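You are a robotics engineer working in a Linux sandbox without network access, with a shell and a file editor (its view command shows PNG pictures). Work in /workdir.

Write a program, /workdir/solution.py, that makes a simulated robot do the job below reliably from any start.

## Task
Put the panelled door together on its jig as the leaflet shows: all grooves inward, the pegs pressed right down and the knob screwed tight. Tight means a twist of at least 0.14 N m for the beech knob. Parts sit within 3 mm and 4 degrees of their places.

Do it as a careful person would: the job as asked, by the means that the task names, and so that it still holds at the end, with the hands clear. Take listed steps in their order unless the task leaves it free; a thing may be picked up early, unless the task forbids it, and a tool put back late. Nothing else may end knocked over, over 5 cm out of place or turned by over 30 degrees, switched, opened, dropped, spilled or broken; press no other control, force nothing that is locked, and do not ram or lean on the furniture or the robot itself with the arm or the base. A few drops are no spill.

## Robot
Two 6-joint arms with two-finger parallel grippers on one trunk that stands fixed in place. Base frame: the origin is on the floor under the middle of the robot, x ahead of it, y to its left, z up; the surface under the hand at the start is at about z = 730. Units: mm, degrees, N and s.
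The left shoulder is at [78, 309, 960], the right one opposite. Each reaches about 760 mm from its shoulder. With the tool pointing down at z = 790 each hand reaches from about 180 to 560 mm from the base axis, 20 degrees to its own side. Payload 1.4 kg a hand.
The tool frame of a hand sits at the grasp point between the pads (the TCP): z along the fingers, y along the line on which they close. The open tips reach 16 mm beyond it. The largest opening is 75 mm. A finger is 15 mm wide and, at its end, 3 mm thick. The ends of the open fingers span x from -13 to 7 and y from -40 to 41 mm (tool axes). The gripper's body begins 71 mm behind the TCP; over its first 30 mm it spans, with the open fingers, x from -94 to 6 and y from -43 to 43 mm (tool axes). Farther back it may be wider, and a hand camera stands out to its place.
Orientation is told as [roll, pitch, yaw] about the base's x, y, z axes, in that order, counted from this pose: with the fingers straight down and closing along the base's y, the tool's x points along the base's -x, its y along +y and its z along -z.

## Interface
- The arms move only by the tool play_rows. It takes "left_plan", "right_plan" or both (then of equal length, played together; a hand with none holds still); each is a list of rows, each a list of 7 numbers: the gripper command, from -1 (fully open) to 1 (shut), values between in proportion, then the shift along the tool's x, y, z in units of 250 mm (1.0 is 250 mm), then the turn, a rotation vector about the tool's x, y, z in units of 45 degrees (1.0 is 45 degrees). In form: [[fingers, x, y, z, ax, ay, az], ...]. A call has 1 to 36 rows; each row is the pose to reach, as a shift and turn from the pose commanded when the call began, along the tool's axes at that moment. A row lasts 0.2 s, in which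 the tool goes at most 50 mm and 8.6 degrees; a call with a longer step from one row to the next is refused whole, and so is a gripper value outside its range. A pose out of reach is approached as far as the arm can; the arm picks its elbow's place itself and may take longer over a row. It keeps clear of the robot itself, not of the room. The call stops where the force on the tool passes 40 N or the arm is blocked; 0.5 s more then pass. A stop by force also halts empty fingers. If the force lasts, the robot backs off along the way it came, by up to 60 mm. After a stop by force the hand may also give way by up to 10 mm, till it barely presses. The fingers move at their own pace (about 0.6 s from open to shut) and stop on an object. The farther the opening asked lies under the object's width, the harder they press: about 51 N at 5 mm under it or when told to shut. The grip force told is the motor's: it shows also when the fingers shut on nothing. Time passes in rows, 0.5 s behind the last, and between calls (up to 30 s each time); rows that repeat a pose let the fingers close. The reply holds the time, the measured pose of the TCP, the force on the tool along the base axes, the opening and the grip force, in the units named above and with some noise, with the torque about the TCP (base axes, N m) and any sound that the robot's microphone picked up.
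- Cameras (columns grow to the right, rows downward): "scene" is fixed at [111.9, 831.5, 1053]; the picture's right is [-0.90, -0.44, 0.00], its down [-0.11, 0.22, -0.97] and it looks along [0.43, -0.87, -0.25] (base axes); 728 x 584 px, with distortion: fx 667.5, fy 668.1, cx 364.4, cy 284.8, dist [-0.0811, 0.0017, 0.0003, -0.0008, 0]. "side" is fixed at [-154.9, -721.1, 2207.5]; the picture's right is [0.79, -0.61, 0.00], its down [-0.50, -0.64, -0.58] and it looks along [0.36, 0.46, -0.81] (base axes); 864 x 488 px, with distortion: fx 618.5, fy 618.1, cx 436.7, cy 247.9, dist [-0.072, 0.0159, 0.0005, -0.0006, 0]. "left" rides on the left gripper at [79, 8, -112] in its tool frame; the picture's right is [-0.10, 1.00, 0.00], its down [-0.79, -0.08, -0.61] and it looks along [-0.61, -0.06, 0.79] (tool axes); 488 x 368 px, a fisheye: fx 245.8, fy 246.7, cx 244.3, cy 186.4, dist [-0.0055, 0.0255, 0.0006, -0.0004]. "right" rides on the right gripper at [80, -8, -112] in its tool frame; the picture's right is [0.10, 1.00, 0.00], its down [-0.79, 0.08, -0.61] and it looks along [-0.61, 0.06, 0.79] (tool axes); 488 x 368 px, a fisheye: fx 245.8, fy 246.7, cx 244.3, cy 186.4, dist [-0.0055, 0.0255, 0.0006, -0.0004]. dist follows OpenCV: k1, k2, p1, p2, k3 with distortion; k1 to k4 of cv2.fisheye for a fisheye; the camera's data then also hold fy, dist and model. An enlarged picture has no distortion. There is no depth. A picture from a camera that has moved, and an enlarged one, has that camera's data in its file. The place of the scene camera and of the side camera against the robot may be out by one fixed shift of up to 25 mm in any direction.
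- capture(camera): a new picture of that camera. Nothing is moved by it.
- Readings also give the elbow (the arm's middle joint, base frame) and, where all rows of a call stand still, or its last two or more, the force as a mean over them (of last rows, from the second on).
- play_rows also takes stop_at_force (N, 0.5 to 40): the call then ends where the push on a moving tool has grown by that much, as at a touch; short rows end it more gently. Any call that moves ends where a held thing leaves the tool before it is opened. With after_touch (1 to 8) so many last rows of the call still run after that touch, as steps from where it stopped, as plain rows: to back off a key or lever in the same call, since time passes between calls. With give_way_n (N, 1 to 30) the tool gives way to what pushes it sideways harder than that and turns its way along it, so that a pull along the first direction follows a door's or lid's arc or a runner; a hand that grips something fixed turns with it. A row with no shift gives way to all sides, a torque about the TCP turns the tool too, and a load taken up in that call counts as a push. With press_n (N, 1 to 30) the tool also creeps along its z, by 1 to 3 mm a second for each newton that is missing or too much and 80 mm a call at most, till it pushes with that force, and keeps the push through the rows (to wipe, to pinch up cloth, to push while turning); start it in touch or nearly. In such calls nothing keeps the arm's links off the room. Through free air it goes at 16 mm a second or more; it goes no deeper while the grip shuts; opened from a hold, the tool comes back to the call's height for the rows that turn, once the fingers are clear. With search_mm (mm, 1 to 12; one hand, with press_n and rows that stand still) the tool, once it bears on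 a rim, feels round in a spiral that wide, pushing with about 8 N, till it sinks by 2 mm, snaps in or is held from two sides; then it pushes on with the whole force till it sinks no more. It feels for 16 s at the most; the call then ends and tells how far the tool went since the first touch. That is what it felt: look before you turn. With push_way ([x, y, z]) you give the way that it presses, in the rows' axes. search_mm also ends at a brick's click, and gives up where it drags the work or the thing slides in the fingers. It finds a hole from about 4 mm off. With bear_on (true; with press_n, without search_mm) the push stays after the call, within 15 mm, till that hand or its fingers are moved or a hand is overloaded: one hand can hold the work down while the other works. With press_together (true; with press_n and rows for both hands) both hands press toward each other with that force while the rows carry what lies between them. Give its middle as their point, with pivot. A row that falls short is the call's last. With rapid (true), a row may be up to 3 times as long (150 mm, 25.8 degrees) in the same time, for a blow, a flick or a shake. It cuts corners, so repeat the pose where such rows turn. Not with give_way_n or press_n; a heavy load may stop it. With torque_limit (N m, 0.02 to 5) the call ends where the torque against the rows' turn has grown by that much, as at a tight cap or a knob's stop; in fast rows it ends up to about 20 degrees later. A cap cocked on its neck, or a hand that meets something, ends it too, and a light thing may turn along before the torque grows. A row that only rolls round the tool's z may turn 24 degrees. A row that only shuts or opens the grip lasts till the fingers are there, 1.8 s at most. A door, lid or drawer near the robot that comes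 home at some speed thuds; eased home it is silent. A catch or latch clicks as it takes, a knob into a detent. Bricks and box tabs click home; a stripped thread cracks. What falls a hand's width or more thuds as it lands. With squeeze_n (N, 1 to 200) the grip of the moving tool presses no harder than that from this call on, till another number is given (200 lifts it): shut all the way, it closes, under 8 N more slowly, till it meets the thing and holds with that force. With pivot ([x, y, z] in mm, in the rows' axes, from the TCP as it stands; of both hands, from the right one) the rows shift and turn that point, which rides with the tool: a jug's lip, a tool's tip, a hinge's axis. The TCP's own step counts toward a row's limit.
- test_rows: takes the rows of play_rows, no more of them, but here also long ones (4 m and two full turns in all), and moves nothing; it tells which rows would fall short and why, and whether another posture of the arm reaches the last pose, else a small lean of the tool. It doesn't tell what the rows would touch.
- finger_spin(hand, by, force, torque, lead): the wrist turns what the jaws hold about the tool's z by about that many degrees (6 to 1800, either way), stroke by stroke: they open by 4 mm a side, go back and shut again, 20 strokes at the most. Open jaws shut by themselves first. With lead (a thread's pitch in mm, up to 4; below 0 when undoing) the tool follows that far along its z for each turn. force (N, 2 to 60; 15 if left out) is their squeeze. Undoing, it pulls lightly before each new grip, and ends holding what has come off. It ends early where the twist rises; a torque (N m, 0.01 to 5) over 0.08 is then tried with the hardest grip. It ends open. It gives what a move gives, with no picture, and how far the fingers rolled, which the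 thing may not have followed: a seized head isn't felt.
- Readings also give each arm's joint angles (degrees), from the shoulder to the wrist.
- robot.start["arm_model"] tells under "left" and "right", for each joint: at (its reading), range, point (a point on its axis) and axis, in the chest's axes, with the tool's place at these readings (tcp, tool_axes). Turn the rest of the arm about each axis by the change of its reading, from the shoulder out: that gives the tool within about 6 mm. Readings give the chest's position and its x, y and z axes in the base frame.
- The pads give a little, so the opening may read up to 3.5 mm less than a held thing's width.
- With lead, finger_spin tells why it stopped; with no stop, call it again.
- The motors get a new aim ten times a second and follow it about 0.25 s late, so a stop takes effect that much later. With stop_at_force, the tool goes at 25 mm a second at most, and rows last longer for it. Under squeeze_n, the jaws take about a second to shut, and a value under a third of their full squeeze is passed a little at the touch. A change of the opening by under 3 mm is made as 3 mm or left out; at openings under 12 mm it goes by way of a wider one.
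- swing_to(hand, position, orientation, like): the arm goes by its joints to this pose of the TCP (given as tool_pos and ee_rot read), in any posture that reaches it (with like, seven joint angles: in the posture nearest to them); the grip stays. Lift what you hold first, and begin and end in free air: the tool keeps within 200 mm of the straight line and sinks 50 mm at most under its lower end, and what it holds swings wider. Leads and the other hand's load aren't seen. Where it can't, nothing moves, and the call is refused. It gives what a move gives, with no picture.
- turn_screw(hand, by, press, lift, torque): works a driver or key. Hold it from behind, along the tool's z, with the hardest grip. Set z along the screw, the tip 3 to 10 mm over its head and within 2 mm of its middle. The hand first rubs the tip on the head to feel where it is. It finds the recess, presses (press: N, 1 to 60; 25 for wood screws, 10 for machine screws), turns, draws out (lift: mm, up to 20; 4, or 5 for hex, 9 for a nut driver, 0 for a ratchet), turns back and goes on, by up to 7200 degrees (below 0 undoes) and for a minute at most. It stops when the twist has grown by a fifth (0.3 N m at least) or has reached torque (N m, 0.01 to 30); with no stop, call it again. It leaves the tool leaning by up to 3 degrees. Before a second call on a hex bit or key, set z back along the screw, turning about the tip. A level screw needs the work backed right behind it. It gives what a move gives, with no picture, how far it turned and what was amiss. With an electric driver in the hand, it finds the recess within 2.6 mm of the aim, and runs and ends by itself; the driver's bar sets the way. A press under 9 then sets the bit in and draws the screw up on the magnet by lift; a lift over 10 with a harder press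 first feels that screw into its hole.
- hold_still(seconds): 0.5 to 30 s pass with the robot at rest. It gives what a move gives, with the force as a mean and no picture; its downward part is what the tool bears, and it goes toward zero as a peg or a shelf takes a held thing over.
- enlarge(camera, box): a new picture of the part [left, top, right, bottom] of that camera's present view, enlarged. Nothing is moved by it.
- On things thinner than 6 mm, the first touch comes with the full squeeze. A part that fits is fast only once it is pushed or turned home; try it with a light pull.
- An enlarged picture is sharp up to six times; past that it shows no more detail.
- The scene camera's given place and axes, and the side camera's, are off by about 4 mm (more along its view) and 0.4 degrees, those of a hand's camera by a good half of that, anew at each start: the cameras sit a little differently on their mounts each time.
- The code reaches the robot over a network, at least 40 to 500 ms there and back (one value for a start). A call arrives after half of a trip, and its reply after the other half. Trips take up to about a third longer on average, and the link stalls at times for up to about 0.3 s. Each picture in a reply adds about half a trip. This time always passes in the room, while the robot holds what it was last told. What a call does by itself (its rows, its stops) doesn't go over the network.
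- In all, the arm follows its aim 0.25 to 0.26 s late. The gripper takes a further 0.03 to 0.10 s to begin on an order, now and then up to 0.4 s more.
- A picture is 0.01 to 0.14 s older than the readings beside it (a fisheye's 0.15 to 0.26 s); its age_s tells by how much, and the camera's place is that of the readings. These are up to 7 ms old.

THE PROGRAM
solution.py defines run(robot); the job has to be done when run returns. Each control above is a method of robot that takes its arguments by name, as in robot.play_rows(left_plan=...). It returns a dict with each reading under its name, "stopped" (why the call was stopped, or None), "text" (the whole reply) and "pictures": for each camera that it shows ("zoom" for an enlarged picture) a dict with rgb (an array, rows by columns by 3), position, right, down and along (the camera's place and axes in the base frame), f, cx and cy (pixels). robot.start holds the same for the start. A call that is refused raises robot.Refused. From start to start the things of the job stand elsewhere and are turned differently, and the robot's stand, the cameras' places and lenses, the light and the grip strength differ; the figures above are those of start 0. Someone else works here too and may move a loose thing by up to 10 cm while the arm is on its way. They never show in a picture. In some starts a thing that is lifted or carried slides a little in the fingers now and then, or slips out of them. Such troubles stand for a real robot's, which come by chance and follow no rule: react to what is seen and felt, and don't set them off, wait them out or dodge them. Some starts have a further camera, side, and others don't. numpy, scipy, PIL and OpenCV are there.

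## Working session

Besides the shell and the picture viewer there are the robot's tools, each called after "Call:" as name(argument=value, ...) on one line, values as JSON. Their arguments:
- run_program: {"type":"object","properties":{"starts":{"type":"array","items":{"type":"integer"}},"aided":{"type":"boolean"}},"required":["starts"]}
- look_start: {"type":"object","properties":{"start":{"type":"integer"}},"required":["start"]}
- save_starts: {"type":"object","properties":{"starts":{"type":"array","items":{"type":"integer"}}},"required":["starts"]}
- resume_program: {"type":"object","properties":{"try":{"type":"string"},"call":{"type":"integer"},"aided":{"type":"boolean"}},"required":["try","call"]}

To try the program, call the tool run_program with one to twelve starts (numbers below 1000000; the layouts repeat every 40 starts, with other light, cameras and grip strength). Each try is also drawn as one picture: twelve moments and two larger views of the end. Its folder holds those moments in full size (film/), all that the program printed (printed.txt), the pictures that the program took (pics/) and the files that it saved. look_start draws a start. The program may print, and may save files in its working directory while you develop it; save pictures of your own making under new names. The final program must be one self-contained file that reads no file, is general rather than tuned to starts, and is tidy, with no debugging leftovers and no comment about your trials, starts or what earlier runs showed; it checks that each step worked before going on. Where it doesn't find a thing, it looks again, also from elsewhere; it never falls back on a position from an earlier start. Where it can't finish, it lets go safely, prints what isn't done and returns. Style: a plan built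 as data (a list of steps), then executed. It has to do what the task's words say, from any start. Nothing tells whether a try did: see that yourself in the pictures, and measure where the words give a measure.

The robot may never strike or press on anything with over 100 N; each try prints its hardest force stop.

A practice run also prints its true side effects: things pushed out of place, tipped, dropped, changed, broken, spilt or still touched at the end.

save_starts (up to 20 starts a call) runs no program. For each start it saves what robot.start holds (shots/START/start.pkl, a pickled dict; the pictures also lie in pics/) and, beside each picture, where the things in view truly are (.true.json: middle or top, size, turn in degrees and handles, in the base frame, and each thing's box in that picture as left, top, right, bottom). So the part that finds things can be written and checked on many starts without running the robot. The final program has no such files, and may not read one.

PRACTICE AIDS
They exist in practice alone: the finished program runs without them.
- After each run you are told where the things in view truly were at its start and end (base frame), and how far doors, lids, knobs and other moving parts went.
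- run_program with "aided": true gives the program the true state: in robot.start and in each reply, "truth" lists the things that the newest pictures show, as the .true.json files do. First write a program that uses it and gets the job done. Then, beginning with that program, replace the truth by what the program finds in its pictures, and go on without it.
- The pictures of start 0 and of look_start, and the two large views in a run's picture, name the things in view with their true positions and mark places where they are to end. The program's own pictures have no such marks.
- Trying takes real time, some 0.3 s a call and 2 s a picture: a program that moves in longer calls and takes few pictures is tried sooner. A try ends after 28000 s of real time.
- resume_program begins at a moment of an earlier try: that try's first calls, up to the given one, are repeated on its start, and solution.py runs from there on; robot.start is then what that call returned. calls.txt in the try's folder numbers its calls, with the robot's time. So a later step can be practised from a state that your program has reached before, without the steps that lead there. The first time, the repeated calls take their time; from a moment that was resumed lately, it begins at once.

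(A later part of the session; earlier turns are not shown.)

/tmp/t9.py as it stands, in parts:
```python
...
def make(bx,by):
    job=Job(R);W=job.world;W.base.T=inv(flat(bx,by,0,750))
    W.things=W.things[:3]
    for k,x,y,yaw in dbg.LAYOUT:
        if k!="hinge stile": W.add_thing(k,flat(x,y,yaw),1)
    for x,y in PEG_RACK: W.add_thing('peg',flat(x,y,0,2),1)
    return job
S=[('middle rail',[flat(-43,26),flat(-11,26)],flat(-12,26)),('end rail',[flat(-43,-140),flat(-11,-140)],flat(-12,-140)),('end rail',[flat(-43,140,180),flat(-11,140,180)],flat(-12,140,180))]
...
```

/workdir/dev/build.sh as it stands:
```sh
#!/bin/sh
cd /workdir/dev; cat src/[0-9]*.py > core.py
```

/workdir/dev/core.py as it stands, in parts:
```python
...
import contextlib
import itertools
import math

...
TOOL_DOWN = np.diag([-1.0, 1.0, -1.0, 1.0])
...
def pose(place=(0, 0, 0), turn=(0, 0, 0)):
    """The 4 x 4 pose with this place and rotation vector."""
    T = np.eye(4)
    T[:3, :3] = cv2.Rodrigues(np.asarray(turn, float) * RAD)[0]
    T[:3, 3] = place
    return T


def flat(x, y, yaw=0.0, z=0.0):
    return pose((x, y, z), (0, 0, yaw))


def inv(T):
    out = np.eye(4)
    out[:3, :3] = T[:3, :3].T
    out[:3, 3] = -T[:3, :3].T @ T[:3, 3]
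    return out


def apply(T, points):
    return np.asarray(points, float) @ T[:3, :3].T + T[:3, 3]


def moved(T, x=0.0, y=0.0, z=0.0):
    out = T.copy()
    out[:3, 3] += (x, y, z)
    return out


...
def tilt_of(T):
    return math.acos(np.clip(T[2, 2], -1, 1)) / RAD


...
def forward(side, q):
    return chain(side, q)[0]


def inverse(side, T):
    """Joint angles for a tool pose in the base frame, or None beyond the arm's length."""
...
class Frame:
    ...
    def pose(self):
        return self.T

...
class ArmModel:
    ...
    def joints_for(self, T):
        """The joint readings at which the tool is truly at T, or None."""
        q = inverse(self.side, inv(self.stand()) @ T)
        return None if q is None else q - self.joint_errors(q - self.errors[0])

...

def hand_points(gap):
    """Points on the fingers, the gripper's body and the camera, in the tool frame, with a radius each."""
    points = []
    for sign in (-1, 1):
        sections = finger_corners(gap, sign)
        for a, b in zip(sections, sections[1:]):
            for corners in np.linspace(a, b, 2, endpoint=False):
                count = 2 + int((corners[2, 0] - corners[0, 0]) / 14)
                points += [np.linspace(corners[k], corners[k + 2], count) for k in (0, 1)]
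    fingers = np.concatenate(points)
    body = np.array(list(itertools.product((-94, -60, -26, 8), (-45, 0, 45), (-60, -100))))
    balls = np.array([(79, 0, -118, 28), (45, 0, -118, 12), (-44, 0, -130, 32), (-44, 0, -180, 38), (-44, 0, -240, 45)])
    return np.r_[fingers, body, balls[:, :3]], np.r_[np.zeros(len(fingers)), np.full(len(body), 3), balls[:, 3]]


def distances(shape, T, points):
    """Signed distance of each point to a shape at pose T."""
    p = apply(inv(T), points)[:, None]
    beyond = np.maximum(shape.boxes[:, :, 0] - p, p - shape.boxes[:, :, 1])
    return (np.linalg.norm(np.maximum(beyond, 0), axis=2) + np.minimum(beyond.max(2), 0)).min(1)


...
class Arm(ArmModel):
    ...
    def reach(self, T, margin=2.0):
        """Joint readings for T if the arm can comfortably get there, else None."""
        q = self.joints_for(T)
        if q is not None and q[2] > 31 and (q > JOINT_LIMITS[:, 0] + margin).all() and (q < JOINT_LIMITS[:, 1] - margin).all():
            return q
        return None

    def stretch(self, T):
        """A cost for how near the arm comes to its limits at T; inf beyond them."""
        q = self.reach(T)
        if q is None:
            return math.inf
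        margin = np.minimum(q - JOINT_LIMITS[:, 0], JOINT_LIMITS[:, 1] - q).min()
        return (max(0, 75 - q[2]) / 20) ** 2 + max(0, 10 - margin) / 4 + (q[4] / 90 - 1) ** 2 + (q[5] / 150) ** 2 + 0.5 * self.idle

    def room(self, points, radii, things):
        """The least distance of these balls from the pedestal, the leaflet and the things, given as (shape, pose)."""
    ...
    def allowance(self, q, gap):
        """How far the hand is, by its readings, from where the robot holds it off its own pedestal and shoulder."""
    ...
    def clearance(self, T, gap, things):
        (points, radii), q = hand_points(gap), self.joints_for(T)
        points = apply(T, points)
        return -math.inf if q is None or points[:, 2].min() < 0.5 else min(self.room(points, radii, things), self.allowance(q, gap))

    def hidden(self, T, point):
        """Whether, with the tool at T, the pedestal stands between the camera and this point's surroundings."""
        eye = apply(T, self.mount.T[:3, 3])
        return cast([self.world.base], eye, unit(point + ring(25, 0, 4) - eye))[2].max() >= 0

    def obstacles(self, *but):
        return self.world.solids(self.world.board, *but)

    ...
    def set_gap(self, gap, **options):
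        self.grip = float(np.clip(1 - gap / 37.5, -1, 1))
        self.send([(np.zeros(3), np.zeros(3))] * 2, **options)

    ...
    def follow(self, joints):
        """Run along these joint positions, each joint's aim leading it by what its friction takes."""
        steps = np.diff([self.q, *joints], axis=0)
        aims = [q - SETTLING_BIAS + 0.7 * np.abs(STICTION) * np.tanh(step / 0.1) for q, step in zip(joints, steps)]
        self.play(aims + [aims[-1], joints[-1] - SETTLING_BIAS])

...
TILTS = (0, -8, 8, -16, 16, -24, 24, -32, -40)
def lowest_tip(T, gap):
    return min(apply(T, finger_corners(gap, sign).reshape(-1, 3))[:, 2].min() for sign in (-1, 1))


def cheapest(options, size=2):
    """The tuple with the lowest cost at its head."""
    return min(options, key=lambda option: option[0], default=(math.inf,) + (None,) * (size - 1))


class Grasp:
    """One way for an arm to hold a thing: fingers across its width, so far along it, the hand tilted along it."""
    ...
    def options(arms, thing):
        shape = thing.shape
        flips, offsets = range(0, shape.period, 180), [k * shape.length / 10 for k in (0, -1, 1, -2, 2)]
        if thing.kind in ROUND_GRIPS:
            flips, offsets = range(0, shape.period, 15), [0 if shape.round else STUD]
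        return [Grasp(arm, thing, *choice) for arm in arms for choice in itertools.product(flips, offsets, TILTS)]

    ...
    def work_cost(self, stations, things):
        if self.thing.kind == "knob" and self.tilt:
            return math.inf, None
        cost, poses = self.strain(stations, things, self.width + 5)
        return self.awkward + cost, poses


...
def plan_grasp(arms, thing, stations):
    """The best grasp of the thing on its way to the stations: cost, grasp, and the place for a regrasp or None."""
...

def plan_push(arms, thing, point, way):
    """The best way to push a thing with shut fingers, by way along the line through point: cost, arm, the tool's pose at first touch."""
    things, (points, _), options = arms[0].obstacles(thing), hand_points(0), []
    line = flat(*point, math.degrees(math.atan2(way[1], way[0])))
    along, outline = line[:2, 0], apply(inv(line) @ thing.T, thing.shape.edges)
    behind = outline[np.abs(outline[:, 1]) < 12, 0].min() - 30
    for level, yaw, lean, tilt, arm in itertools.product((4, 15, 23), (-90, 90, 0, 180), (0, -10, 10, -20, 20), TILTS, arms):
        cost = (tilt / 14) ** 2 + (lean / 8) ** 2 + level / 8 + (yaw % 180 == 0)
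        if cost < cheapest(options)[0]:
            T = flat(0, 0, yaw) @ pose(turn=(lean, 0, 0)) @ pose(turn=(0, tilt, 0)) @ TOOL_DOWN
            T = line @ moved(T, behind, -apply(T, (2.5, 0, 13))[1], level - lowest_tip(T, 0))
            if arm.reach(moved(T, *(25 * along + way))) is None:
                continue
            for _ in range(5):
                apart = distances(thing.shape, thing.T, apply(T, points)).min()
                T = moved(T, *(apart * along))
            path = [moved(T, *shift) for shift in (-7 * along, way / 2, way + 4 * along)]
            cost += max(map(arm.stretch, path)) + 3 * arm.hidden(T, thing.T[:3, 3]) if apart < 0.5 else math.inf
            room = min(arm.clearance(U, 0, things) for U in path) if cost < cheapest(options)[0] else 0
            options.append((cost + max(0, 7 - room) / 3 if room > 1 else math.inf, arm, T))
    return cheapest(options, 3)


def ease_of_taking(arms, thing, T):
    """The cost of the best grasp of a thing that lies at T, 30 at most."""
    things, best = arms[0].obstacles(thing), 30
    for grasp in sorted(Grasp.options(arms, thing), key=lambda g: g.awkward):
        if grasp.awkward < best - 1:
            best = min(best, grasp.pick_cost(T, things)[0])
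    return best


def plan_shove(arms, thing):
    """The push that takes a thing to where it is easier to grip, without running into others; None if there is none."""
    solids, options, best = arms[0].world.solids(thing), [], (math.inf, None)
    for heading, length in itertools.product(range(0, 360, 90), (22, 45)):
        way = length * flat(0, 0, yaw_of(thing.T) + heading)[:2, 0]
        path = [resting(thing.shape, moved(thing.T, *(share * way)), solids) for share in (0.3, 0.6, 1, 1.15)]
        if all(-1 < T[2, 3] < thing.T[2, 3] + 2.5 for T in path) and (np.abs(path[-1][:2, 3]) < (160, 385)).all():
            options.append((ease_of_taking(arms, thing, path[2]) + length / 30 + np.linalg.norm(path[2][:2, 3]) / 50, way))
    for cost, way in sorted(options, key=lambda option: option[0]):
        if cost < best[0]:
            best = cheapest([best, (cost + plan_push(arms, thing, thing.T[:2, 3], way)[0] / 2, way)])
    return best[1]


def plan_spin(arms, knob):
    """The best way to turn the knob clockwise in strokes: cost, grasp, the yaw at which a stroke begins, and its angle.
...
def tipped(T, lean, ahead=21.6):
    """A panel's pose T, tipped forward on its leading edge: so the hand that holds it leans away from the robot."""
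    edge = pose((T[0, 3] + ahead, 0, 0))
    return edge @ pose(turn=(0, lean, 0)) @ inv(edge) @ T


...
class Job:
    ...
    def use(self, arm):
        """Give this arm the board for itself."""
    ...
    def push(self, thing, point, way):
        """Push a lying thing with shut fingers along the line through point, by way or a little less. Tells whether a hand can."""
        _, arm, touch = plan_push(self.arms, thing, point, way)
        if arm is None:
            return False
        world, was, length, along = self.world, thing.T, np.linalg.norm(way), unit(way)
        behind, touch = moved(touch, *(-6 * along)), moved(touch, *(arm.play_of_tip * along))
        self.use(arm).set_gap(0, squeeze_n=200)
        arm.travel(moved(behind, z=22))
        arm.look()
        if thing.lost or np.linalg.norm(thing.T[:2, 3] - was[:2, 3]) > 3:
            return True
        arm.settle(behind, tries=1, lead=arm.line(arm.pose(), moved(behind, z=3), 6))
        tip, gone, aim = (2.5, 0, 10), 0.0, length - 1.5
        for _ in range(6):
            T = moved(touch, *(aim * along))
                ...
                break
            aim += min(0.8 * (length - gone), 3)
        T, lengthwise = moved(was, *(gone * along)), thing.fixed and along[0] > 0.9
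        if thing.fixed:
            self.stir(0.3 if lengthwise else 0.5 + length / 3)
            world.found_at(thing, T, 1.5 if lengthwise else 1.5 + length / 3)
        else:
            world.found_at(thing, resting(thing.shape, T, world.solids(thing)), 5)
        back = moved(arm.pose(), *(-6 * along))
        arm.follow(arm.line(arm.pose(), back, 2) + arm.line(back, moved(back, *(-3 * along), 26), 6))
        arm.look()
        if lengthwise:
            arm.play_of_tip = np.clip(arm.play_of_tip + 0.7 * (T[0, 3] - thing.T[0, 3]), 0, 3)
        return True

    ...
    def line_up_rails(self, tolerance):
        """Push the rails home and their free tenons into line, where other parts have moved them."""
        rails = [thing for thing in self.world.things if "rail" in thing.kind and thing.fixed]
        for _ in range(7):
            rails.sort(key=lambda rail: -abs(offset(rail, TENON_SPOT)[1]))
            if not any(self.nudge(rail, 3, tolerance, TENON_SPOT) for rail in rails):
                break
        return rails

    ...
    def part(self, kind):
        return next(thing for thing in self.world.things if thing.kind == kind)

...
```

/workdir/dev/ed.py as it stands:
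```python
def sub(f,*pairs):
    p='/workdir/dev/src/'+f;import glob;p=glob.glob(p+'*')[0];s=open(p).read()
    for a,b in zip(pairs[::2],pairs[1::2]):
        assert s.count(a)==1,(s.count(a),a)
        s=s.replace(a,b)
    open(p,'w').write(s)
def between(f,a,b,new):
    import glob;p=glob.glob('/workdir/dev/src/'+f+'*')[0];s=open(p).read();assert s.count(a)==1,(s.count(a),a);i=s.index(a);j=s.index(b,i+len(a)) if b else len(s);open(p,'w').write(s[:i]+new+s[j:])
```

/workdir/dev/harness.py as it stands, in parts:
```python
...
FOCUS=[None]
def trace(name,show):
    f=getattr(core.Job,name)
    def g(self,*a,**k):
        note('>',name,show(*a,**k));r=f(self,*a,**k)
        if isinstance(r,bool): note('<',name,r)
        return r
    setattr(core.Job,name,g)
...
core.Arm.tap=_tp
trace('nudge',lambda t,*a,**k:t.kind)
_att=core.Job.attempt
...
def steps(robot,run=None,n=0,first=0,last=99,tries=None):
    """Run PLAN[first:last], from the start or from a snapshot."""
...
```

```bash
cd /workdir; export OMP_NUM_THREADS=1; cat > /tmp/t10.py <<'E'
import sys;sys.path.insert(0,'/tmp')
from t9 import *
def run(bx,by,seed):
    job=make(bx,by);rng=np.random.default_rng(seed);line=f'{bx},{by} s{seed}:';t00=time.time()
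    for a in job.arms: a.errors[0]=rng.normal(size=6)*[.7,.7,.7,2,2,2];q=inverse(a.side,moved(TOOL_DOWN,400,300*a.side,850));a.root.T=moved(a.root.T,*(forward(a.side,q)-forward(a.side,q+a.errors[0]))[:3,3])
    for kind,st,goal in [S[1],S[0]]+S[2:]:
        c=[t for t in job.world.things if t.kind==kind and t.goal is None];out=''
        if 'panel' in kind:
            gs,th=Grasp.options(job.arms,c[0]),job.arms[0].obstacles(c[0])
            T=cheapest([(lean / 2 + min(g.work_cost([T, st[1]], th)[0] for g in gs), T) for lean in (0, 4, 8, 12) for T in [tipped(st[0], lean)]])[1];st=[T,st[1]]
            if tilt_of(T)>1: out+=f'tip{tilt_of(T):.0f}'
        plans=[plan_grasp(job.arms,t,st) for t in c];i=int(np.argmin([p[0] for p in plans]));p=plans[i];t=c[i]
        for n in range(4):
            if p[0]==math.inf:
                t0=time.time();way=plan_shove(job.arms,t)
                if way is None: out+='NONE';break
                out+=f'S{way.round()}({time.time()-t0:.0f}s)';t.T=moved(t.T,*way);p=plan_grasp(job.arms,t,st);continue
            g=p[1]
            if abs(g.tilt)>24: out+=f't{g.tilt}'
            if p[2] is None: break
            t.T=p[2];out+='v';p=plan_grasp(job.arms,t,st)
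        t.T=t.goal=goal;t.fixed=True
        tests=[]
        if 'rail' in kind: tests=[((goal[0,3]-79,goal[1,3]),(0,2)),((goal[0,3]-79,goal[1,3]),(0,-2)),(goal[:2,3],(3,0))]
        elif 'stile' in kind: tests=[(goal[:2,3],(0,2)),(goal[:2,3],(0,-2)),(goal[:2,3],(3,0))]
        elif kind not in('peg','knob'): t.T=moved(goal,-18);tests=[(t.T[:2,3],(18,0))]
        for pt,way in tests:
            c,a,T=plan_push(job.arms,t,pt,np.array(way,float))
            if c>9: out+=f' P{way}:{c:.0f}'
        t.T=goal
        if out: line+=f" {''.join(w[0] for w in kind.split())}:{out}"
    try: c,g,f,sw,fi=plan_spin(job.arms,t);line+=f' spin {g.arm.name[0]} {f} {sw} firm@{fi-15}'
    except Trouble: line+=' NOSPIN'
    print(line,'%.0fs'%(time.time()-t00),flush=True)
if __name__=='__main__':
  for a in sys.argv[1:]:
    for seed in range(1,3): run(*map(int,a.split(',')),seed)
E
(python3 /tmp/t10.py 335,-45 335,105 385,-45 > /tmp/o1.txt 2>&1 &); python3 /tmp/t10.py 485,5 485,-45 485,105; sleep 20; cat /tmp/o1.txt
```

```text
485,5 s1: er:v er:v sp:v lp:S[-45.   0.](0s) ks:t-40 p:v spin l 45 150 firm@-90 19s
485,5 s2: er:v er:v sp:v lp:S[-45.   0.](0s) ks:t-40 p:t-32 spin l 15 150 firm@-90 19s
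485,-45 s1: er:v er:v lm:v lp:S[-45.   0.](0s) ks:t-40 p:t-40 spin r 120 150 firm@90 18s
485,-45 s2: er:v er:v lm:v lp:S[-45.   0.](0s) ks:t-40 p:t-40 spin r 120 150 firm@90 18s
485,105 s1: er:v sp:v sp:v lp:S[-45.   0.](0s) ks:t-32 k:v spin l 45 150 firm@-90 17s
485,105 s2: er:v sp:v sp:v lp:S[-45.   0.](0s) ks:t-32 k:v spin l 45 150 firm@-90 18s
335,-45 s1: er:v er:v sp:v sm:S[ -0. -22.](6s)S[ -0. -22.](6s)S[ -0. -22.](7s)S[ -0. -22.](7s) sp:v spin r 90 120 firm@75 64s
335,-45 s2: er:v er:v sm:S[ -0. -22.](6s)S[ -0. -22.](6s)S[ -0. -22.](7s)S[ -0. -22.](8s) spin l 60 150 firm@-75 62s
```

```bash
cd /workdir; cat /tmp/o1.txt | tail -4; ls dev/bak/f; grep -n "def drag_out" -A22 dev/bak/f/7_job.py; grep -n "def pick_cost" -A22 dev/bak/f/6_grasp.py; grep -n "def plan_drag" -A25 dev/bak/f/6_grasp.py; grep -n "short muntin" -A14 runs/041_start125/trace.txt | sed -n 1,30p | cut -c1-200
```

```text
335,-45 s1: er:v er:v sp:v sm:S[ -0. -22.](6s)S[ -0. -22.](6s)S[ -0. -22.](7s)S[ -0. -22.](7s) sp:v spin r 90 120 firm@75 64s
335,-45 s2: er:v er:v sm:S[ -0. -22.](6s)S[ -0. -22.](6s)S[ -0. -22.](7s)S[ -0. -22.](8s) spin l 60 150 firm@-75 62s
1_geometry.py
2_shapes.py
3_vision.py
4_filter.py
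5_arm.py
6_grasp.py
7_job.py
8_plan.py
119:    def drag_out(self, grasp, tool, back):
120-        """A hand that has to lean steeply can't grip, but its upper finger can draw the thing to where it can."""
121-        arm, thing, way = grasp.arm, grasp.thing, unit(back[:2])
122-        arm.set_gap(grasp.width + 7)
123-        arm.play(arm.trembling(arm.line(moved(tool, z=-3), moved(tool, *(30 * way), -3), 2.5)))
124-        arm.slide(moved(tool, *(26 * way), -1), 2)
125-        arm.slide(moved(arm.pose(), *back))
126-        self.world.put(thing, moved(thing.T, *(28 * way)), np.multiply(4, LYING))
127-        arm.look()
128-
129-    def check_load(self, grasp, *details):
130-        """Look how the thing sits in the fingers."""
131-        arm, load, world = grasp.arm, grasp.thing, self.world
132-        arm.views = arm.shoot(details)
133-        before, results = world.save(), []
134-        for spread in (1, 4, 8):
135-            world.blur(load.index, grasp.slip * spread)
136-            fit = world.take_in(arm, arm.views)[load]
137-            if fit.share > 0.8 and fit.worst > 0.5 or fit.count < 25 and spread == 1:
138-                return
139-            results.append((spread / 50 - max(fit.share, 0.6), world.save()))
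140-            world.restore(before)
141-        world.restore(cheapest(results)[1])
61:    def pick_cost(self, things):
62-        """The cost of taking the thing where it lies, its pose for that, and the hand's lean and gap."""
63-        for ways in ([(0, 0, self.gap)], [(4, 0, self.width + 12)], [(20 + abs(lean) / 2, lean, self.width + 12) for lean in self.leans]):
64-            best = cheapest([(self.awkward + extra + cost, poses[0], lean, gap) for extra, lean, gap in ways
65-                             for cost, poses in [self.strain([self.thing.T], things, gap, lean)] if poses], 4)
66-            if best[0] < math.inf:
67-                break
68-        return best
69-
70-    def work_cost(self, stations, things):
71-        if self.thing.kind == "knob" and self.tilt:
72-            return math.inf, None
73-        cost, poses = self.strain(stations, things, self.width + 5)
74-        return self.awkward + cost, poses
75-
76-
77-def free_places(arm, thing, things):
78-    """Poses on the board where the thing could lie with room around it."""
79-    outline = thing.shape.edges[::3]
80-    for x, y in itertools.product(range(-150, 150, 30), range(-330, 331, 55)):
81-        for yaw in range(0, thing.shape.period, 45):
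82-            points = apply(flat(x, y, yaw), outline)
83-            if (np.abs(points[:, :2]) < (171, 395)).all() and arm.room(points, np.zeros(len(points)), things) > 14:
167:[299 860s] ===== 8 short muntin
168:[299 860s] > pick short muntin left off0 tilt0
169-[303 882s]  look l (-121.3 268.4 51.5|0.1 19.6 -90.2) corr [ 1.5 -0.9 -0.7] sm:76/0.72/0.3 F(-137.9 270.4 0.0|0.0 0.0 90.0) [ 0.1  0.6 -0.8] 41.9
170-[309 896s]  look l (-96.7 266.7 50.6|0.2 20.0 -90.3) corr [ 0.1 -0.8  0. ] sm:76/0.99/1.0 F(-111.3 269.5 0.0|0.0 0.0 90.0) [ 0.9 -0.2 -0.2] 37.0
171-[309 896s] < pick False
172:[309 896s] > pick short muntin left off0 tilt0
173-[312 904s]  look l (-113.7 268.4 46.9|-0.1 0.5 -89.9) corr [-1.2  0.2 -0.3] sm:75/0.96/0.8 F(-111.1 269.6 0.0|0.0 0.0 89.9) [ 0.4 -0.2 -0.3] 49.8
174-[315 913s] < pick True
175-[316 913s]  look l (-111.5 268.8 47.8|-0.1 -0.1 -90.1) corr [-0.2  0.  -0.1] sm:38/0.92/0.9 L(-111.5 271.2 28.2|-0.0 -0.1 -90.0) [-0.7  0.6 -0.4] 29.4
176-[318 918s]  look l (-92.2 78.9 30.0|-0.2 0.0 -89.8) corr [-0.1  0.4 -0.5] sm:32/0.94/1.0 L(-92.3 80.9 10.5|0.3 0.0 -89.6) [-0.3  0.9 -1.1] 29.4
177-[320 923s]  look l (-93.2 79.5 21.3|-0.5 -0.0 -90.2) corr [0. 0. 0.] sm:32/0.94/1.0 L(-93.2 81.3 1.7|-0.1 -0.0 -89.9) [0.8 0.4 0.6] 29.4
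178:[320 923s] > feed short muntin left off0 tilt0
179-[324 931s]  look l (-87.9 79.4 19.7|-0.5 -0.2 -90.4) corr [-0.9  0.  -0.1] sm:31/0.97/1.0 L(-87.8 81.1 0.1|0.1 -0.3 -90.1) [ 0.1 -0.1  0.3] 29.7
180-[326 935s]  look l (-80.5 79.2 19.8|-1.0 -0.5 -90.3) corr [ 0.3  0.5 -0.2] sm:29/1.00/1.0 L(-80.3 80.7 0.3|-0.3 -0.5 -89.9) [ 0.  -0.2  0. ] 29.7
181-[328 940s]  look l (-72.9 79.3 19.7|-1.0 -0.7 -90.4) corr [-0.2 -0.2  0.2] sm:26/1.00/1.0 L(-72.7 80.6 0.3|-0.4 -0.8 -90.0) [-0.8  0.9  1. ] 29.7
182-[330 944s]  look l (-55.1 79.7 19.8|-1.1 -1.3 -90.3) corr [-0.6  0.1  0.1] sm:24/1.00/1.0 L(-54.7 80.9 0.6|-0.6 -1.4 -89.9) [-1.2  1.2  0.1] 29.7
183-[332 949s]  look l (-36.5 79.6 19.9|-1.1 -1.6 -90.2) corr [-0.3  0.1  0. ] sm:23/1.00/1.0 L(-35.9 80.7 0.9|-0.8 -1.6 -89.8) [-0.1  0.4  1.1] 29.7
184-[334 953s]  look l (-31.5 79.7 19.8|-1.0 -0.4 -90.4) corr [-0.  -0.1  0.3] sm:20/1.00/1.0 L(-31.3 80.8 1.0|-0.9 -0.4 -90.0) [-0.7 -0.1 -0.2] 29.7
185-[334 953s] < feed True
186:[334 953s] > release short muntin left off0 tilt0
187-[338 960s]  look l (-32.4 80.7 46.3|-0.7 -0.3 -90.4) corr [ 0.5  0.4 -0.3] sm:55/1.00/1.0 F(-31.9 81.0 0.0|0.0 0.0 -90.3) [ 0.6 -0.8 -0.6] 38.9
188:[338 960s] > nudge short muntin
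189-[341 965s]  look l (-57.9 81.0 44.3|-0.2 0.0 -90.1) corr [-0.1 -0.  -0.2] sm:42/1.00/1.0 F(-31.7 81.0 0.0|0.0 0.0 -90.3) [0.3 0.1 0.8] 0.0
190-[346 979s]  look l (-40.3 78.8 45.3|0.1 0.0 -90.0) corr [ 0.4  0.4 -0. ] sm:25/0.96/1.0 F(-11.9 81.2 0.0|0.0 0.0 -89.6) [ 1.3 -0.7 -1.1] 0.0
191:[346 979s] DONE 8 short muntin (from 299) (-11.9 81.2 0.0|0.0 0.0 -89.6)
192-[346 979s] ===== 9 second short panel
193-[346 979s] > pick short panel right off0 tilt0
194-[350 997s]  look r (-48.5 -231.0 44.9|-0.1 0.1 89.8) corr [-0.3 -0.2 -0.1] sp:68/0.90/0.7 p:19/0.74/0.4 p:20/0.45/0.2 F(-48.3 -232.4 0.0|0.0 0.0 90.0) [-0.2 -0.2 -0.2] 74.9
195-[354 1010s] < pick True
196-[355 1010s]  look r (-48.0 -230.0 45.2|-0.1 -0.3 90.1) corr [-0.2 -0.   0.1] sp:34/0.85/0.7 p:19/0.68/0.2 p:20/0.30/0.2 L(-48.3 -233.3 26.1|0.4 -0.1 89.6) [-0.4 -0.3  0.7] 55.1
```

```bash
cd /workdir; export OMP_NUM_THREADS=1; cat > /tmp/t13.py <<'E'
import sys;sys.path.insert(0,'/tmp')
from t9 import *
for b in ((335,-45),(335,5),(335,105)):
  job=make(*b);thing=job.part('short muntin');job.part('long muntin').T=flat(-12,-56,90);arms=job.arms;way=np.array([22.,0]);point=thing.T[:2,3]
  print(b)
  things, (points, radii), options = arms[0].obstacles(thing), hand_points(0), []
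  line = flat(*point, math.degrees(math.atan2(way[1], way[0])))
  along, outline = line[:2, 0], apply(inv(line) @ thing.T, thing.shape.edges)
  behind = outline[np.abs(outline[:, 1]) < 12, 0].min() - 30
  arm=arms[0];res=[]
  for level, yaw, lean, tilt in itertools.product((4,10, 15), (-90,-60,-45,-30, 90, 0,30,45,60), (0, -10, 10, -20, 20,-30,30), (0,8,16,24,-8,-16)):
    T = flat(0, 0, yaw) @ pose(turn=(lean, 0, 0)) @ pose(turn=(0, tilt, 0)) @ TOOL_DOWN
    T = line @ moved(T, behind, -apply(T, (2.5, 0, 13))[1], level - lowest_tip(T, 0))
    if arm.reach(moved(T, *(25 * along))) is None: continue
    for _ in range(5):
        apart = distances(thing.shape, thing.T, apply(T, points)).min()
        T = moved(T, *(apart * along))
    U=moved(T,*(-7*along));q=arm.joints_for(U)
    res.append((round(arm.clearance(U,0,things),1),level,yaw,lean,tilt,round(apart,1),round(arm.stretch(U),1),round(arm.room(apply(U,points),radii,things),1),round(arm.allowance(q,0),1)))
  res=[tuple(map(float,r)) for r in res if r[6]<99]
  for r in sorted(res,reverse=True)[:10]: print(r)
E
python3 /tmp/t13.py; tail -4 /tmp/o1.txt
```

```text
(335, -45)
(-0.7, 15.0, 90.0, 30.0, 0.0, 0.5, 0.4, -0.7, 0.3)
(-0.7, 15.0, -90.0, -30.0, 0.0, 0.5, 0.2, -0.7, 0.3)
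(-1.3, 15.0, 0.0, 0.0, 16.0, 1.0, 0.0, -1.3, -0.3)
(-1.7, 15.0, 0.0, 10.0, 8.0, 1.6, 0.0, -1.7, -0.7)
(-1.7, 15.0, 0.0, 0.0, 8.0, -0.0, 0.0, -1.7, -0.7)
(-2.1, 15.0, 90.0, 30.0, -8.0, -0.0, 0.5, -2.1, -1.1)
(-2.1, 15.0, -90.0, -30.0, -8.0, -0.0, 0.2, -2.1, -1.1)
(-2.4, 15.0, 90.0, 30.0, -16.0, 1.1, 0.6, -2.4, -1.4)
(-2.4, 15.0, -90.0, -30.0, -16.0, 1.1, 0.3, -2.4, -1.4)
(-2.5, 15.0, 60.0, 30.0, 16.0, 1.3, 0.2, -2.5, -1.5)
(335, 5)
(-0.7, 15.0, 90.0, 30.0, 0.0, 0.5, 0.3, -0.7, 0.3)
(-0.7, 15.0, -90.0, -30.0, 0.0, 0.5, 0.2, -0.7, 0.3)
(-2.1, 15.0, 90.0, 30.0, -8.0, -0.0, 0.4, -2.1, -1.1)
(-2.1, 15.0, -90.0, -30.0, -8.0, -0.0, 0.3, -2.1, -1.1)
(-2.4, 15.0, 90.0, 30.0, -16.0, 1.1, 0.4, -2.4, -1.4)
(-2.4, 15.0, -90.0, -30.0, -16.0, 1.1, 0.4, -2.4, -1.4)
(-2.5, 15.0, 60.0, 30.0, 16.0, 1.3, 0.2, -2.5, -1.5)
(-2.5, 15.0, -60.0, -30.0, 16.0, 1.3, 0.1, -2.5, -1.5)
(-2.7, 15.0, 0.0, 0.0, 24.0, 1.6, 0.0, -2.7, -1.7)
(-3.2, 15.0, 45.0, 30.0, 16.0, 1.3, 0.1, -3.2, -2.2)
(335, 105)
(-0.7, 15.0, 90.0, 30.0, 0.0, 0.5, 0.2, -0.7, 0.3)
(-0.7, 15.0, -90.0, -30.0, 0.0, 0.5, 0.4, -0.7, 0.3)
(-1.3, 15.0, 0.0, 0.0, 16.0, 1.0, 0.0, -1.3, -0.3)
(-1.7, 15.0, 0.0, 0.0, 8.0, -0.0, 0.0, -1.7, -0.7)
(-1.7, 15.0, 0.0, -10.0, 8.0, 1.6, 0.0, -1.7, -0.7)
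(-2.1, 15.0, 90.0, 30.0, -8.0, -0.0, 0.2, -2.1, -1.1)
(-2.1, 15.0, -90.0, -30.0, -8.0, -0.0, 0.5, -2.1, -1.1)
(-2.4, 15.0, 90.0, 30.0, -16.0, 1.1, 0.3, -2.4, -1.4)
(-2.4, 15.0, -90.0, -30.0, -16.0, 1.1, 0.6, -2.4, -1.4)
(-2.5, 15.0, 60.0, 30.0, 16.0, 1.3, 0.1, -2.5, -1.5)
335,-45 s1: er:v er:v sp:v sm:S[ -0. -22.](6s)S[ -0. -22.](6s)S[ -0. -22.](7s)S[ -0. -22.](7s) sp:v spin r 90 120 firm@75 64s
335,-45 s2: er:v er:v sm:S[ -0. -22.](6s)S[ -0. -22.](6s)S[ -0. -22.](7s)S[ -0. -22.](8s) spin l 60 150 firm@-75 62s
335,105 s1: er:v lp:v sm:S[ 0. 45.](2s)v sp:v lp:v spin l 60 150 firm@-75 35s
335,105 s2: er:v sm:S[ 0. 45.](2s)v spin l 60 150 firm@-75 31s
```

```bash
cd /workdir; export OMP_NUM_THREADS=1; mkdir -p dev/bak/g; cp dev/src/* dev/bak/g/; cat > /tmp/e3.py <<'E'
import sys;sys.path.insert(0,'/workdir/dev')
from ed import *
between('6','def plan_push(','def ease_of_taking','''def plan_push(arms, thing, point, way):
    """The best way to push a thing by way along the line through point: cost, arm, the fingers' gap, the tool's pose at first touch.

    The fingers are shut. Where there is no room for them behind the thing, they straddle it and the rear one pushes.
    """
    things, options = arms[0].obstacles(thing), []
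    line = flat(*point, math.degrees(math.atan2(way[1], way[0])))
    along, outline = line[:2, 0], apply(inv(line) @ thing.T, thing.shape.edges)
    span = outline[np.abs(outline[:, 1]) < 12, 0]
    stances = [(0, span.min() - 30, level, yaw) for level in (4, 15, 23) for yaw in (-90, 90, 0, 180)]
    stances += [(np.ptp(span) + 11, span.min() + np.ptp(span) / 2, 1.5, yaw) for yaw in (-90, 90) if np.ptp(span) < 45]
    for (gap, x, level, yaw), lean, tilt, arm in itertools.product(stances, (0, -10, 10, -20, 20), TILTS, arms):
        cost = (tilt / 14) ** 2 + (lean / 8) ** 2 + level / 8 + (yaw % 180 == 0) + 10 * (gap > 0)
        if cost < cheapest(options)[0]:
            T = flat(0, 0, yaw) @ pose(turn=(lean, 0, 0)) @ pose(turn=(0, tilt, 0)) @ TOOL_DOWN
            T = line @ moved(T, *((x, 0) - apply(T, (2.5, 0, 14))[:2]), level - lowest_tip(T, gap))
            if arm.reach(moved(T, *(25 * (gap == 0) * along + way))) is None:
                continue
            for _ in range(6):
                apart = distances(thing.shape, thing.T, apply(T, hand_points(gap)[0])).min()
                T = moved(T, *(apart * along))
            path = [moved(T, *shift) for shift in (-(run_up(gap) + 1) * along, way / 2, way + 4 * along)]
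            cost += max(map(arm.stretch, path)) + 3 * arm.hidden(T, thing.T[:3, 3]) if abs(apart) < 0.5 else math.inf
            room = min(arm.clearance(U, gap, things) for U in path) if cost < cheapest(options)[0] else 0
            options.append((cost + max(0, 7 - room) / 3 if room > 1 else math.inf, arm, gap, T))
    return cheapest([option for option in options if option[0] < math.inf], 4)


''')
sub('6','def cheapest(','''def run_up(gap):
    """How far from a thing the fingers come down to push it."""
    return 4 if gap else 6


def cheapest(''',
'''            options.append((ease_of_taking(arms, thing, path[2]) + length / 30 + np.linalg.norm(path[2][:2, 3]) / 50, way))
''','''            ease = ease_of_taking(arms, thing, path[2])
            options += [(ease + length / 30 + np.linalg.norm(path[2][:2, 3]) / 50, way)] * (ease < 25)
''')
sub('7','''Push a lying thing with shut fingers along''','''Push a lying thing with the fingertips along''',
'_, arm, touch = plan_push','_, arm, gap, touch = plan_push',
'behind, touch = moved(touch, *(-6 * along)),','behind, touch = moved(touch, *(-run_up(gap) * along)),',
'self.use(arm).set_gap(0, squeeze_n=200)','self.use(arm).set_gap(gap, squeeze_n=200)',
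'''        back = moved(arm.pose(), *(-6 * along))
        arm.follow(arm.line(arm.pose(), back, 2) + arm.line(back, moved(back, *(-3 * along), 26), 6))''',
'''        back = moved(arm.pose(), *(-run_up(gap) * along))
        arm.follow(arm.line(arm.pose(), back, 2) + arm.line(back, moved(back, *(-3 * (gap == 0) * along), 26), 6))''')
sub('5','def hand_points(gap):','@functools.lru_cache(64)\ndef hand_points(gap):')
sub('1','import itertools\n','import functools\nimport itertools\n')
E
python3 /tmp/e3.py; sh dev/build.sh; sed -i 's/c,a,T=plan_push/c,a,gp,T=plan_push/' /tmp/t10.py; grep -n "hand_points" dev/core.py;  (python3 /tmp/t10.py 335,-45 335,105  > /tmp/o1.txt 2>&1 &); python3 /tmp/t10.py 335,5 385,-45; sleep 5; cat /tmp/o1.txt
```

```text
980:def hand_points(gap):
1050:        points, radii = hand_points(gap)
1055:        (points, radii), q = hand_points(gap), self.joints_for(T)
1068:        points, radii = hand_points(self.gap)
1387:                apart = distances(thing.shape, thing.T, apply(T, hand_points(gap)[0])).min()
335,5 s1: er:v sp:v lp:v sm:NONE sp:v spin l 60 150 firm@-75 20s
335,5 s2: er:v sm:NONE spin l 60 150 firm@-75 17s
385,-45 s1: er:v er:v spin r 120 150 firm@90 14s
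385,-45 s2: er:v er:v spin l 30 150 firm@-90 13s
335,-45 s1: er:v er:v sp:v sm:NONE sp:v spin r 90 120 firm@75 21s
335,-45 s2: er:v er:v sm:NONE spin l 60 150 firm@-75 19s
Traceback (most recent call last):
  File "/tmp/t10.py", line 37, in <module>
    for seed in range(1,3): run(*map(int,a.split(',')),seed)
                            ~~~^^^^^^^^^^^^^^^^^^^^^^^^^^^^^
  File "/tmp/t10.py", line 15, in run
    t0=time.time();way=plan_shove(job.arms,t)
                       ~~~~~~~~~~^^^^^^^^^^^^
  File "/workdir/dev/core.py", line 1413, in plan_shove
    options += [(ease + length / 30 + np.linalg.norm(path[2][:2, 3]) / 50, way)] * (ease < 25)
               ~~~~~~~~~~~~~~~~~~~~~~~~~~~~~~~~~~~~~~~~~~~~~~~~~~~~~~~~~~~~~~~~~~^~~~~~~~~~~~~
TypeError: can't multiply sequence by non-int of type 'numpy.bool'
```

```bash
cd /workdir; export OMP_NUM_THREADS=1; cat > /tmp/e3.py <<'E'
import sys;sys.path.insert(0,'/workdir/dev')
from ed import *
sub('6','''            options += [(ease + length / 30 + np.linalg.norm(path[2][:2, 3]) / 50, way)] * (ease < 25)
''','''            if ease < 25:
                options.append((ease + length / 30 + np.linalg.norm(path[2][:2, 3]) / 50, way))
''')
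E
python3 /tmp/e3.py; sh dev/build.sh; cat > /tmp/t13.py <<'E'
import sys;sys.path.insert(0,'/tmp')
from t9 import *
for b in ((335,-45),):
  job=make(*b);thing=job.part('short muntin');job.part('long muntin').T=flat(-12,-56,90);arms=job.arms;way=np.array([22.,0]);point=thing.T[:2,3]
  print(b,ease_of_taking(arms,thing,moved(thing.T,22)))
  things, options = arms[0].obstacles(thing), []
  line = flat(*point, math.degrees(math.atan2(way[1], way[0])))
  along, outline = line[:2, 0], apply(inv(line) @ thing.T, thing.shape.edges)
  span = outline[np.abs(outline[:, 1]) < 12, 0];gap=np.ptp(span)+11;x=span.min()+np.ptp(span)/2;level=1.5;points,radii=hand_points(gap)
  arm=arms[0];res=[]
  for  yaw, lean, tilt in itertools.product((-90,), (-20,-25,-30), (0,8,-8)):
    T = flat(0, 0, yaw) @ pose(turn=(lean, 0, 0)) @ pose(turn=(0, tilt, 0)) @ TOOL_DOWN
    T = line @ moved(T, *((x, 0) - apply(T, (2.5, 0, 14))[:2]), level - lowest_tip(T, gap));ap=[]
    for _ in range(6):
        apart = distances(thing.shape, thing.T, apply(T, points)).min();ap.append(apart)
        T = moved(T, *(apart * along))
    U=moved(T,*(-5*along));q=arm.joints_for(U)
    print(round(arm.clearance(U,gap,things),1),yaw,lean,tilt,np.array(ap),T[:3,3],round(arm.stretch(U),1),round(arm.room(apply(U,points),radii,things),1),round(arm.allowance(q,gap),1))
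E
python3 /tmp/t13.py
```

```text
(335, -45) 5.407977754584877
7.1 -90 -20 0 [ 3.6  0.5  0.5  0.3 -0.  -0. ] [-128.3  267.5   24.4] 0.2 7.1 8.1
1.3 -90 -20 8 [ 3.4  0.6 -0.  -0.  -0.  -0. ] [-129.4  265.6   24.5] 0.1 1.3 2.3
6.4 -90 -20 -8 [ 3.4  0.7  0.5  0.2 -0.  -0. ] [-128.4  269.5   25.1] 0.2 6.4 7.4
12.8 -90 -25 0 [2.7 1.7 0.3 0.3 0.3 0.3] [-126.6  267.5   25.7] 0.2 12.8 13.8
8.8 -90 -25 8 [2.5 2.2 0.3 0.3 0.3 0.3] [-126.6  265.6   25.8] 0.2 8.8 9.8
12.7 -90 -25 -8 [2.5 2.2 0.3 0.3 0.3 0.3] [-126.3  269.5   26.4] 0.2 12.7 13.7
27.2 -90 -30 0 [1.8 3.5 3.6 3.6 3.6 3.6] [-111.3  267.5   26.8] 0.2 27.2 28.2
25.7 -90 -30 8 [1.5 2.9 3.6 3.6 3.6 3.6] [-112.4  265.6   26.9] 0.2 25.7 26.7
26.0 -90 -30 -8 [1.5 2.9 3.6 3.6 3.6 3.6] [-112.1  269.5   27.5] 0.3 26.0 27.0
```

```bash
cd /workdir; export OMP_NUM_THREADS=1; cat >> /tmp/t13.py <<'E'
  print(plan_push(arms,thing,point,way)[::2],plan_shove(arms,thing))
E
python3 /tmp/t13.py | tail -1;  python3 /tmp/t10.py 335,-45
```

```text
(np.float64(16.627524506421107), np.float64(40.7)) [45. -0.]
335,-45 s1: er:v er:v sp:v sm:NONE sp:v spin r 90 120 firm@75 22s
335,-45 s2: er:v er:v sm:NONE spin l 60 150 firm@-75 20s
```

```bash
cd /workdir; export OMP_NUM_THREADS=1; cp dev/bak/g/* dev/src/; cat > /tmp/e3.py <<'E'
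import sys;sys.path.insert(0,'/workdir/dev')
from ed import *
sub('6','''            options.append((ease_of_taking(arms, thing, path[2]) + length / 30 + np.linalg.norm(path[2][:2, 3]) / 50, way))
''','''            ease = ease_of_taking(arms, thing, path[2])
            if ease < 25:
                options.append((ease + length / 30 + np.linalg.norm(path[2][:2, 3]) / 50, way))
''','(0, -10, 10, -20, 20), TILTS','(0, -10, 10, -20, 20, -38, 38), TILTS',
'itertools.product((4, 15, 23), ','itertools.product((4, 14, 23), ',
'for _ in range(5):\n                apart','for _ in range(7):\n                apart',
'    return cheapest(options, 3)\n','    return cheapest([option for option in options if option[0] < math.inf], 3)\n')
E
python3 /tmp/e3.py; sh dev/build.sh;sed -i 's/c,a,gp,T=plan_push/c,a,T=plan_push/' /tmp/t10.py; (python3 /tmp/t10.py 335,-45 335,105  > /tmp/o1.txt 2>&1 &); python3 /tmp/t10.py 335,5 485,-45; sleep 5; cat /tmp/o1.txt
```

```text
335,5 s1: er:v sp:v lp:v sm:NONE sp:v spin l 60 150 firm@-75 37s
335,5 s2: er:v sm:NONE spin l 60 150 firm@-75 32s
485,-45 s1: er:v er:v lm:v lp:S[-45.   0.](1s) ks:t-40 p:t-40 spin r 120 150 firm@90 18s
485,-45 s2: er:v er:v lm:v lp:S[-45.   0.](0s) ks:t-40 p:t-40 spin r 120 150 firm@90 18s
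335,-45 s1: er:v er:v sp:v sm:NONE sp:v spin r 90 120 firm@75 39s
335,-45 s2: er:v er:v sm:NONE spin l 60 150 firm@-75 35s
```

```bash
cd /workdir; export OMP_NUM_THREADS=1; cat > /tmp/t13.py <<'E'
import sys;sys.path.insert(0,'/tmp')
from t9 import *
for b,seed in (((335,-45),1),((335,-45),2),((335,5),1)):
  job=make(*b);rng=np.random.default_rng(seed)
  for a in job.arms: a.errors[0]=rng.normal(size=6)*[.7,.7,.7,2,2,2];q=inverse(a.side,moved(TOOL_DOWN,400,300*a.side,850));a.root.T=moved(a.root.T,*(forward(a.side,q)-forward(a.side,q+a.errors[0]))[:3,3])
  thing=job.part('short muntin');job.part('long muntin').T=flat(-12,-56,90);arms=job.arms;way=np.array([22.,0]);point=thing.T[:2,3]
  print(b,arms[0].errors[0],ease_of_taking(arms,thing,moved(thing.T,22)),ease_of_taking(arms,thing,moved(thing.T,45)))
  things, (points, radii), options = arms[0].obstacles(thing), hand_points(0), []
  line = flat(*point, math.degrees(math.atan2(way[1], way[0])))
  along, outline = line[:2, 0], apply(inv(line) @ thing.T, thing.shape.edges)
  behind = outline[np.abs(outline[:, 1]) < 12, 0].min() - 30
  arm=arms[0];res=[]
  for level, yaw, lean, tilt in itertools.product((14,), (-90,), (-30,-38), (0,-8,8)):
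    T = flat(0, 0, yaw) @ pose(turn=(lean, 0, 0)) @ pose(turn=(0, tilt, 0)) @ TOOL_DOWN
    T = line @ moved(T, behind, -apply(T, (2.5, 0, 13))[1], level - lowest_tip(T, 0));ap=[]
    if arm.reach(moved(T, *(25 * along))) is None: print('noreach');continue
    for _ in range(7):
        apart = distances(thing.shape, thing.T, apply(T, points)).min();ap.append(apart)
        T = moved(T, *(apart * along))
    U=moved(T,*(-7*along));q=arm.joints_for(U)
    print(round(arm.clearance(U,0,things),1),level,yaw,lean,tilt,np.array(ap),apply(T,(2.5,0,16)),round(arm.stretch(U),1),round(arm.room(apply(U,points),radii,things),1),round(arm.allowance(q,0),1))
E
python3 /tmp/t13.py
```

```text
(335, -45) [ 0.2  0.6  0.2 -2.6  1.8  0.9] 5.422995802165379 0.1569727013673817
-1.9 14 -90 -30 0 [22.7  5.9  1.5  0.4  0.4  0.4  0.4] [-159.   270.    15.3] 0.2 -1.9 3.9
-2.6 14 -90 -30 -8 [23.   6.   1.6  0.4  0.4  0.4  0.4] [-158.9  269.6   15.8] 0.3 -2.6 2.9
-9.9 14 -90 -30 8 [22.   6.1  2.   0.4  0.3 -0.  -0. ] [-159.8  270.4   15.8] 0.2 -9.9 -3.8
8.0 14 -90 -38 0 [19.9  7.3  2.5  1.7 -0.  -0.  -0. ] [-161.3  270.    15.5] 0.3 8.0 9.7
7.5 14 -90 -38 -8 [20.   7.6  2.5  1.2  0.4  0.2 -0. ] [-160.9  269.6   16. ] 0.3 7.5 10.0
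-0.3 14 -90 -38 8 [18.8  8.3  2.6  0.9  0.6  0.4 -0. ] [-160.9  270.4   16. ] 0.2 -0.3 6.9
(335, -45) [ 0.1 -0.4 -0.3 -4.9  3.6  2.3] 5.448455212170471 0.18146027576157353
-1.9 14 -90 -30 0 [22.7  5.9  1.5  0.4  0.4  0.4  0.4] [-159.   270.    15.3] 0.2 -1.9 5.2
-2.6 14 -90 -30 -8 [23.   6.   1.6  0.4  0.4  0.4  0.4] [-158.9  269.6   15.8] 0.3 -2.6 5.3
-9.9 14 -90 -30 8 [22.   6.1  2.   0.4  0.3 -0.  -0. ] [-159.8  270.4   15.8] 0.2 -9.9 1.3
4.7 14 -90 -38 0 [19.9  7.3  2.5  1.7 -0.  -0.  -0. ] [-161.3  270.    15.5] 0.3 8.0 4.7
5.1 14 -90 -38 -8 [20.   7.6  2.5  1.2  0.4  0.2 -0. ] [-160.9  269.6   16. ] 0.3 7.5 5.1
-0.3 14 -90 -38 8 [18.8  8.3  2.6  0.9  0.6  0.4 -0. ] [-160.9  270.4   16. ] 0.2 -0.3 4.6
(335, 5) [ 0.2  0.6  0.2 -2.6  1.8  0.9] 5.4960546540351105 0.22786448989717412
-1.9 14 -90 -30 0 [22.7  5.9  1.5  0.4  0.4  0.4  0.4] [-159.   270.    15.3] 0.3 -1.9 3.6
-2.6 14 -90 -30 -8 [23.   6.   1.6  0.4  0.4  0.4  0.4] [-158.9  269.6   15.8] 0.3 -2.6 2.9
-9.9 14 -90 -30 8 [22.   6.1  2.   0.4  0.3 -0.  -0. ] [-159.8  270.4   15.8] 0.2 -9.9 -3.9
8.0 14 -90 -38 0 [19.9  7.3  2.5  1.7 -0.  -0.  -0. ] [-161.3  270.    15.5] 0.3 8.0 10.1
7.5 14 -90 -38 -8 [20.   7.6  2.5  1.2  0.4  0.2 -0. ] [-160.9  269.6   16. ] 0.3 7.5 10.5
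-0.3 14 -90 -38 8 [18.8  8.3  2.6  0.9  0.6  0.4 -0. ] [-160.9  270.4   16. ] 0.2 -0.3 6.8
```

```bash
cd /workdir; export OMP_NUM_THREADS=1; sed -i 's/\[S\[1\],S\[0\]\]+S\[2:\]/[S[i] for i in (1,0,2,3,4,6,5)]+S[7:]/' /tmp/t10.py; (python3 /tmp/t10.py 335,-45 335,105  > /tmp/o1.txt 2>&1 &); python3 /tmp/t10.py 335,5 435,105; sleep 8; cat /tmp/o1.txt
python3 - <<'E'
import sys;sys.path.insert(0,'/workdir/dev')
from ed import *
s=open('/workdir/dev/harness.py').read()
s=s.replace("trace('nudge',lambda t,*a,**k:t.kind)","def _p(t,point,way): FOCUS[0]=t;return f'{t.kind} at{np.round(point,1)} by{np.round(way,1)}'\ntrace('push',_p)")
open('/workdir/dev/harness.py','w').write(s)
E
cat > solution.py <<'E'
import sys;sys.path.insert(0,'/workdir/dev')
from harness import *
def run(robot): steps(robot,'041_start125',299,8,9,tries=3)
E
```

```text
335,5 s1: er:v sp:v lp:v sm:S[45. -0.](8s) sp:v spin l 60 150 firm@-75 52s
335,5 s2: er:v sm:S[45. -0.](8s) spin l 60 150 firm@-75 40s
435,105 s1: er:v sp:v spin l 45 150 firm@-90 18s
435,105 s2: er:v spin l 45 150 firm@-90 18s
335,-45 s1: er:v er:v sp:v sm:S[45. -0.](9s) sp:v spin r 90 120 firm@75 53s
335,-45 s2: er:v er:v sm:S[45. -0.](9s) spin l 60 150 firm@-75 44s
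335,105 s2: er:v sm:S[ 0. 45.](2s)v spin l 60 150 firm@-75 43s
```

Call:
resume_program(try="041_start125", call=299)

```text
start 125: the program crashed; ended at 860 s after 0 calls; force stops 0; side effects: none; picture: runs/042_start125/film.png
truly, at the start (base frame, mm): knob stile middle [482.0, -45.0, 766.0], turned -90.0 degrees; end rail middle [397.0, 177.0, 760.0], turned -90.0 degrees; end rail middle [397.0, 317.0, 760.0], turned -90.0 degrees; middle rail middle [397.0, 247.0, 760.0], turned -90.0 degrees; long muntin middle [259.0, 245.0, 760.0], turned -90.0 degrees; short muntin middle [197.0, 225.0, 760.0], turned -90.0 degrees; long panel middle [463.0, -330.0, 759.0], turned -90.0 degrees; short panel middle [287.0, -277.0, 759.0], turned -90.0 degrees; long panel middle [376.0, -330.0, 759.0], turned -90.0 degrees; short panel middle [287.0, -394.0, 759.0], turned -90.0 degrees; walnut peg middle [207.0, -250.0, 769.0], turned -90.0 degrees; walnut peg middle [207.0, -288.0, 769.0], turned -90.0 degrees; walnut peg middle [207.0, -326.0, 769.0], turned -90.0 degrees; walnut peg middle [207.0, -364.0, 769.0], turned -90.0 degrees; beech knob middle [207.0, -417.0, 765.0], turned -90.0 degrees; door jig board middle [335.0, -45.0, 747.0], turned -90.0 degrees
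truly, at the end (base frame, mm): knob stile middle [482.0, -45.0, 766.0], turned -90.0 degrees; end rail middle [323.0, -184.0, 760.0], turned -90.0 degrees; end rail middle [324.0, 96.0, 760.0], turned 90.0 degrees; middle rail middle [323.0, -18.0, 760.0], turned -90.0 degrees; long muntin middle [325.0, -100.0, 760.0], turned -90.0 degrees; short muntin middle [197.0, 225.0, 760.0], turned -90.0 degrees; long panel middle [463.0, -330.0, 759.0], turned -90.0 degrees; short panel middle [287.0, -277.0, 759.0], turned -90.0 degrees; long panel middle [363.0, -101.0, 759.0], turned 90.0 degrees; short panel middle [362.0, 39.0, 759.0], turned 90.0 degrees; walnut peg middle [207.0, -250.0, 769.0], turned -90.0 degrees; walnut peg middle [207.0, -288.0, 769.0], turned -90.0 degrees; walnut peg middle [207.0, -326.0, 769.0], turned -90.0 degrees; walnut peg middle [207.0, -364.0, 769.0], turned -90.0 degrees; beech knob middle [207.0, -417.0, 765.0], turned -90.0 degrees; door jig board middle [335.0, -45.0, 747.0], turned -90.0 degrees
real 827 s 
Traceback (most recent call last):
  File "solution.py", line 3, in run
    def run(robot): steps(robot,'041_start125',299,8,9,tries=3)
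                    ~~~~~^^^^^^^^^^^^^^^^^^^^^^^^^^^^^^^^^^^^^^
  File "/workdir/dev/harness.py", line 96, in steps
    for p in PLAN[first:last]: job.attempt(*p)
                               ~~~~~~~~~~~^^^^
  File "/workdir/dev/harness.py", line 83, in attempt
    k=[p[0] for p in PLAN].index(name);dump(job,f'snap_{TAP.n}.pkl');n0=TAP.n;t0=TAP.t
                                       ~~~~^^^^^^^^^^^^^^^^^^^^^^^^^
  File "/workdir/dev/harness.py", line 30, in dump
    pickle.dump(job,open(name,'wb'))
    ~~~~~~~~~~~^^^^^^^^^^^^^^^^^^^^^
AttributeError: Can't get local object 'load.<locals>.R'
```

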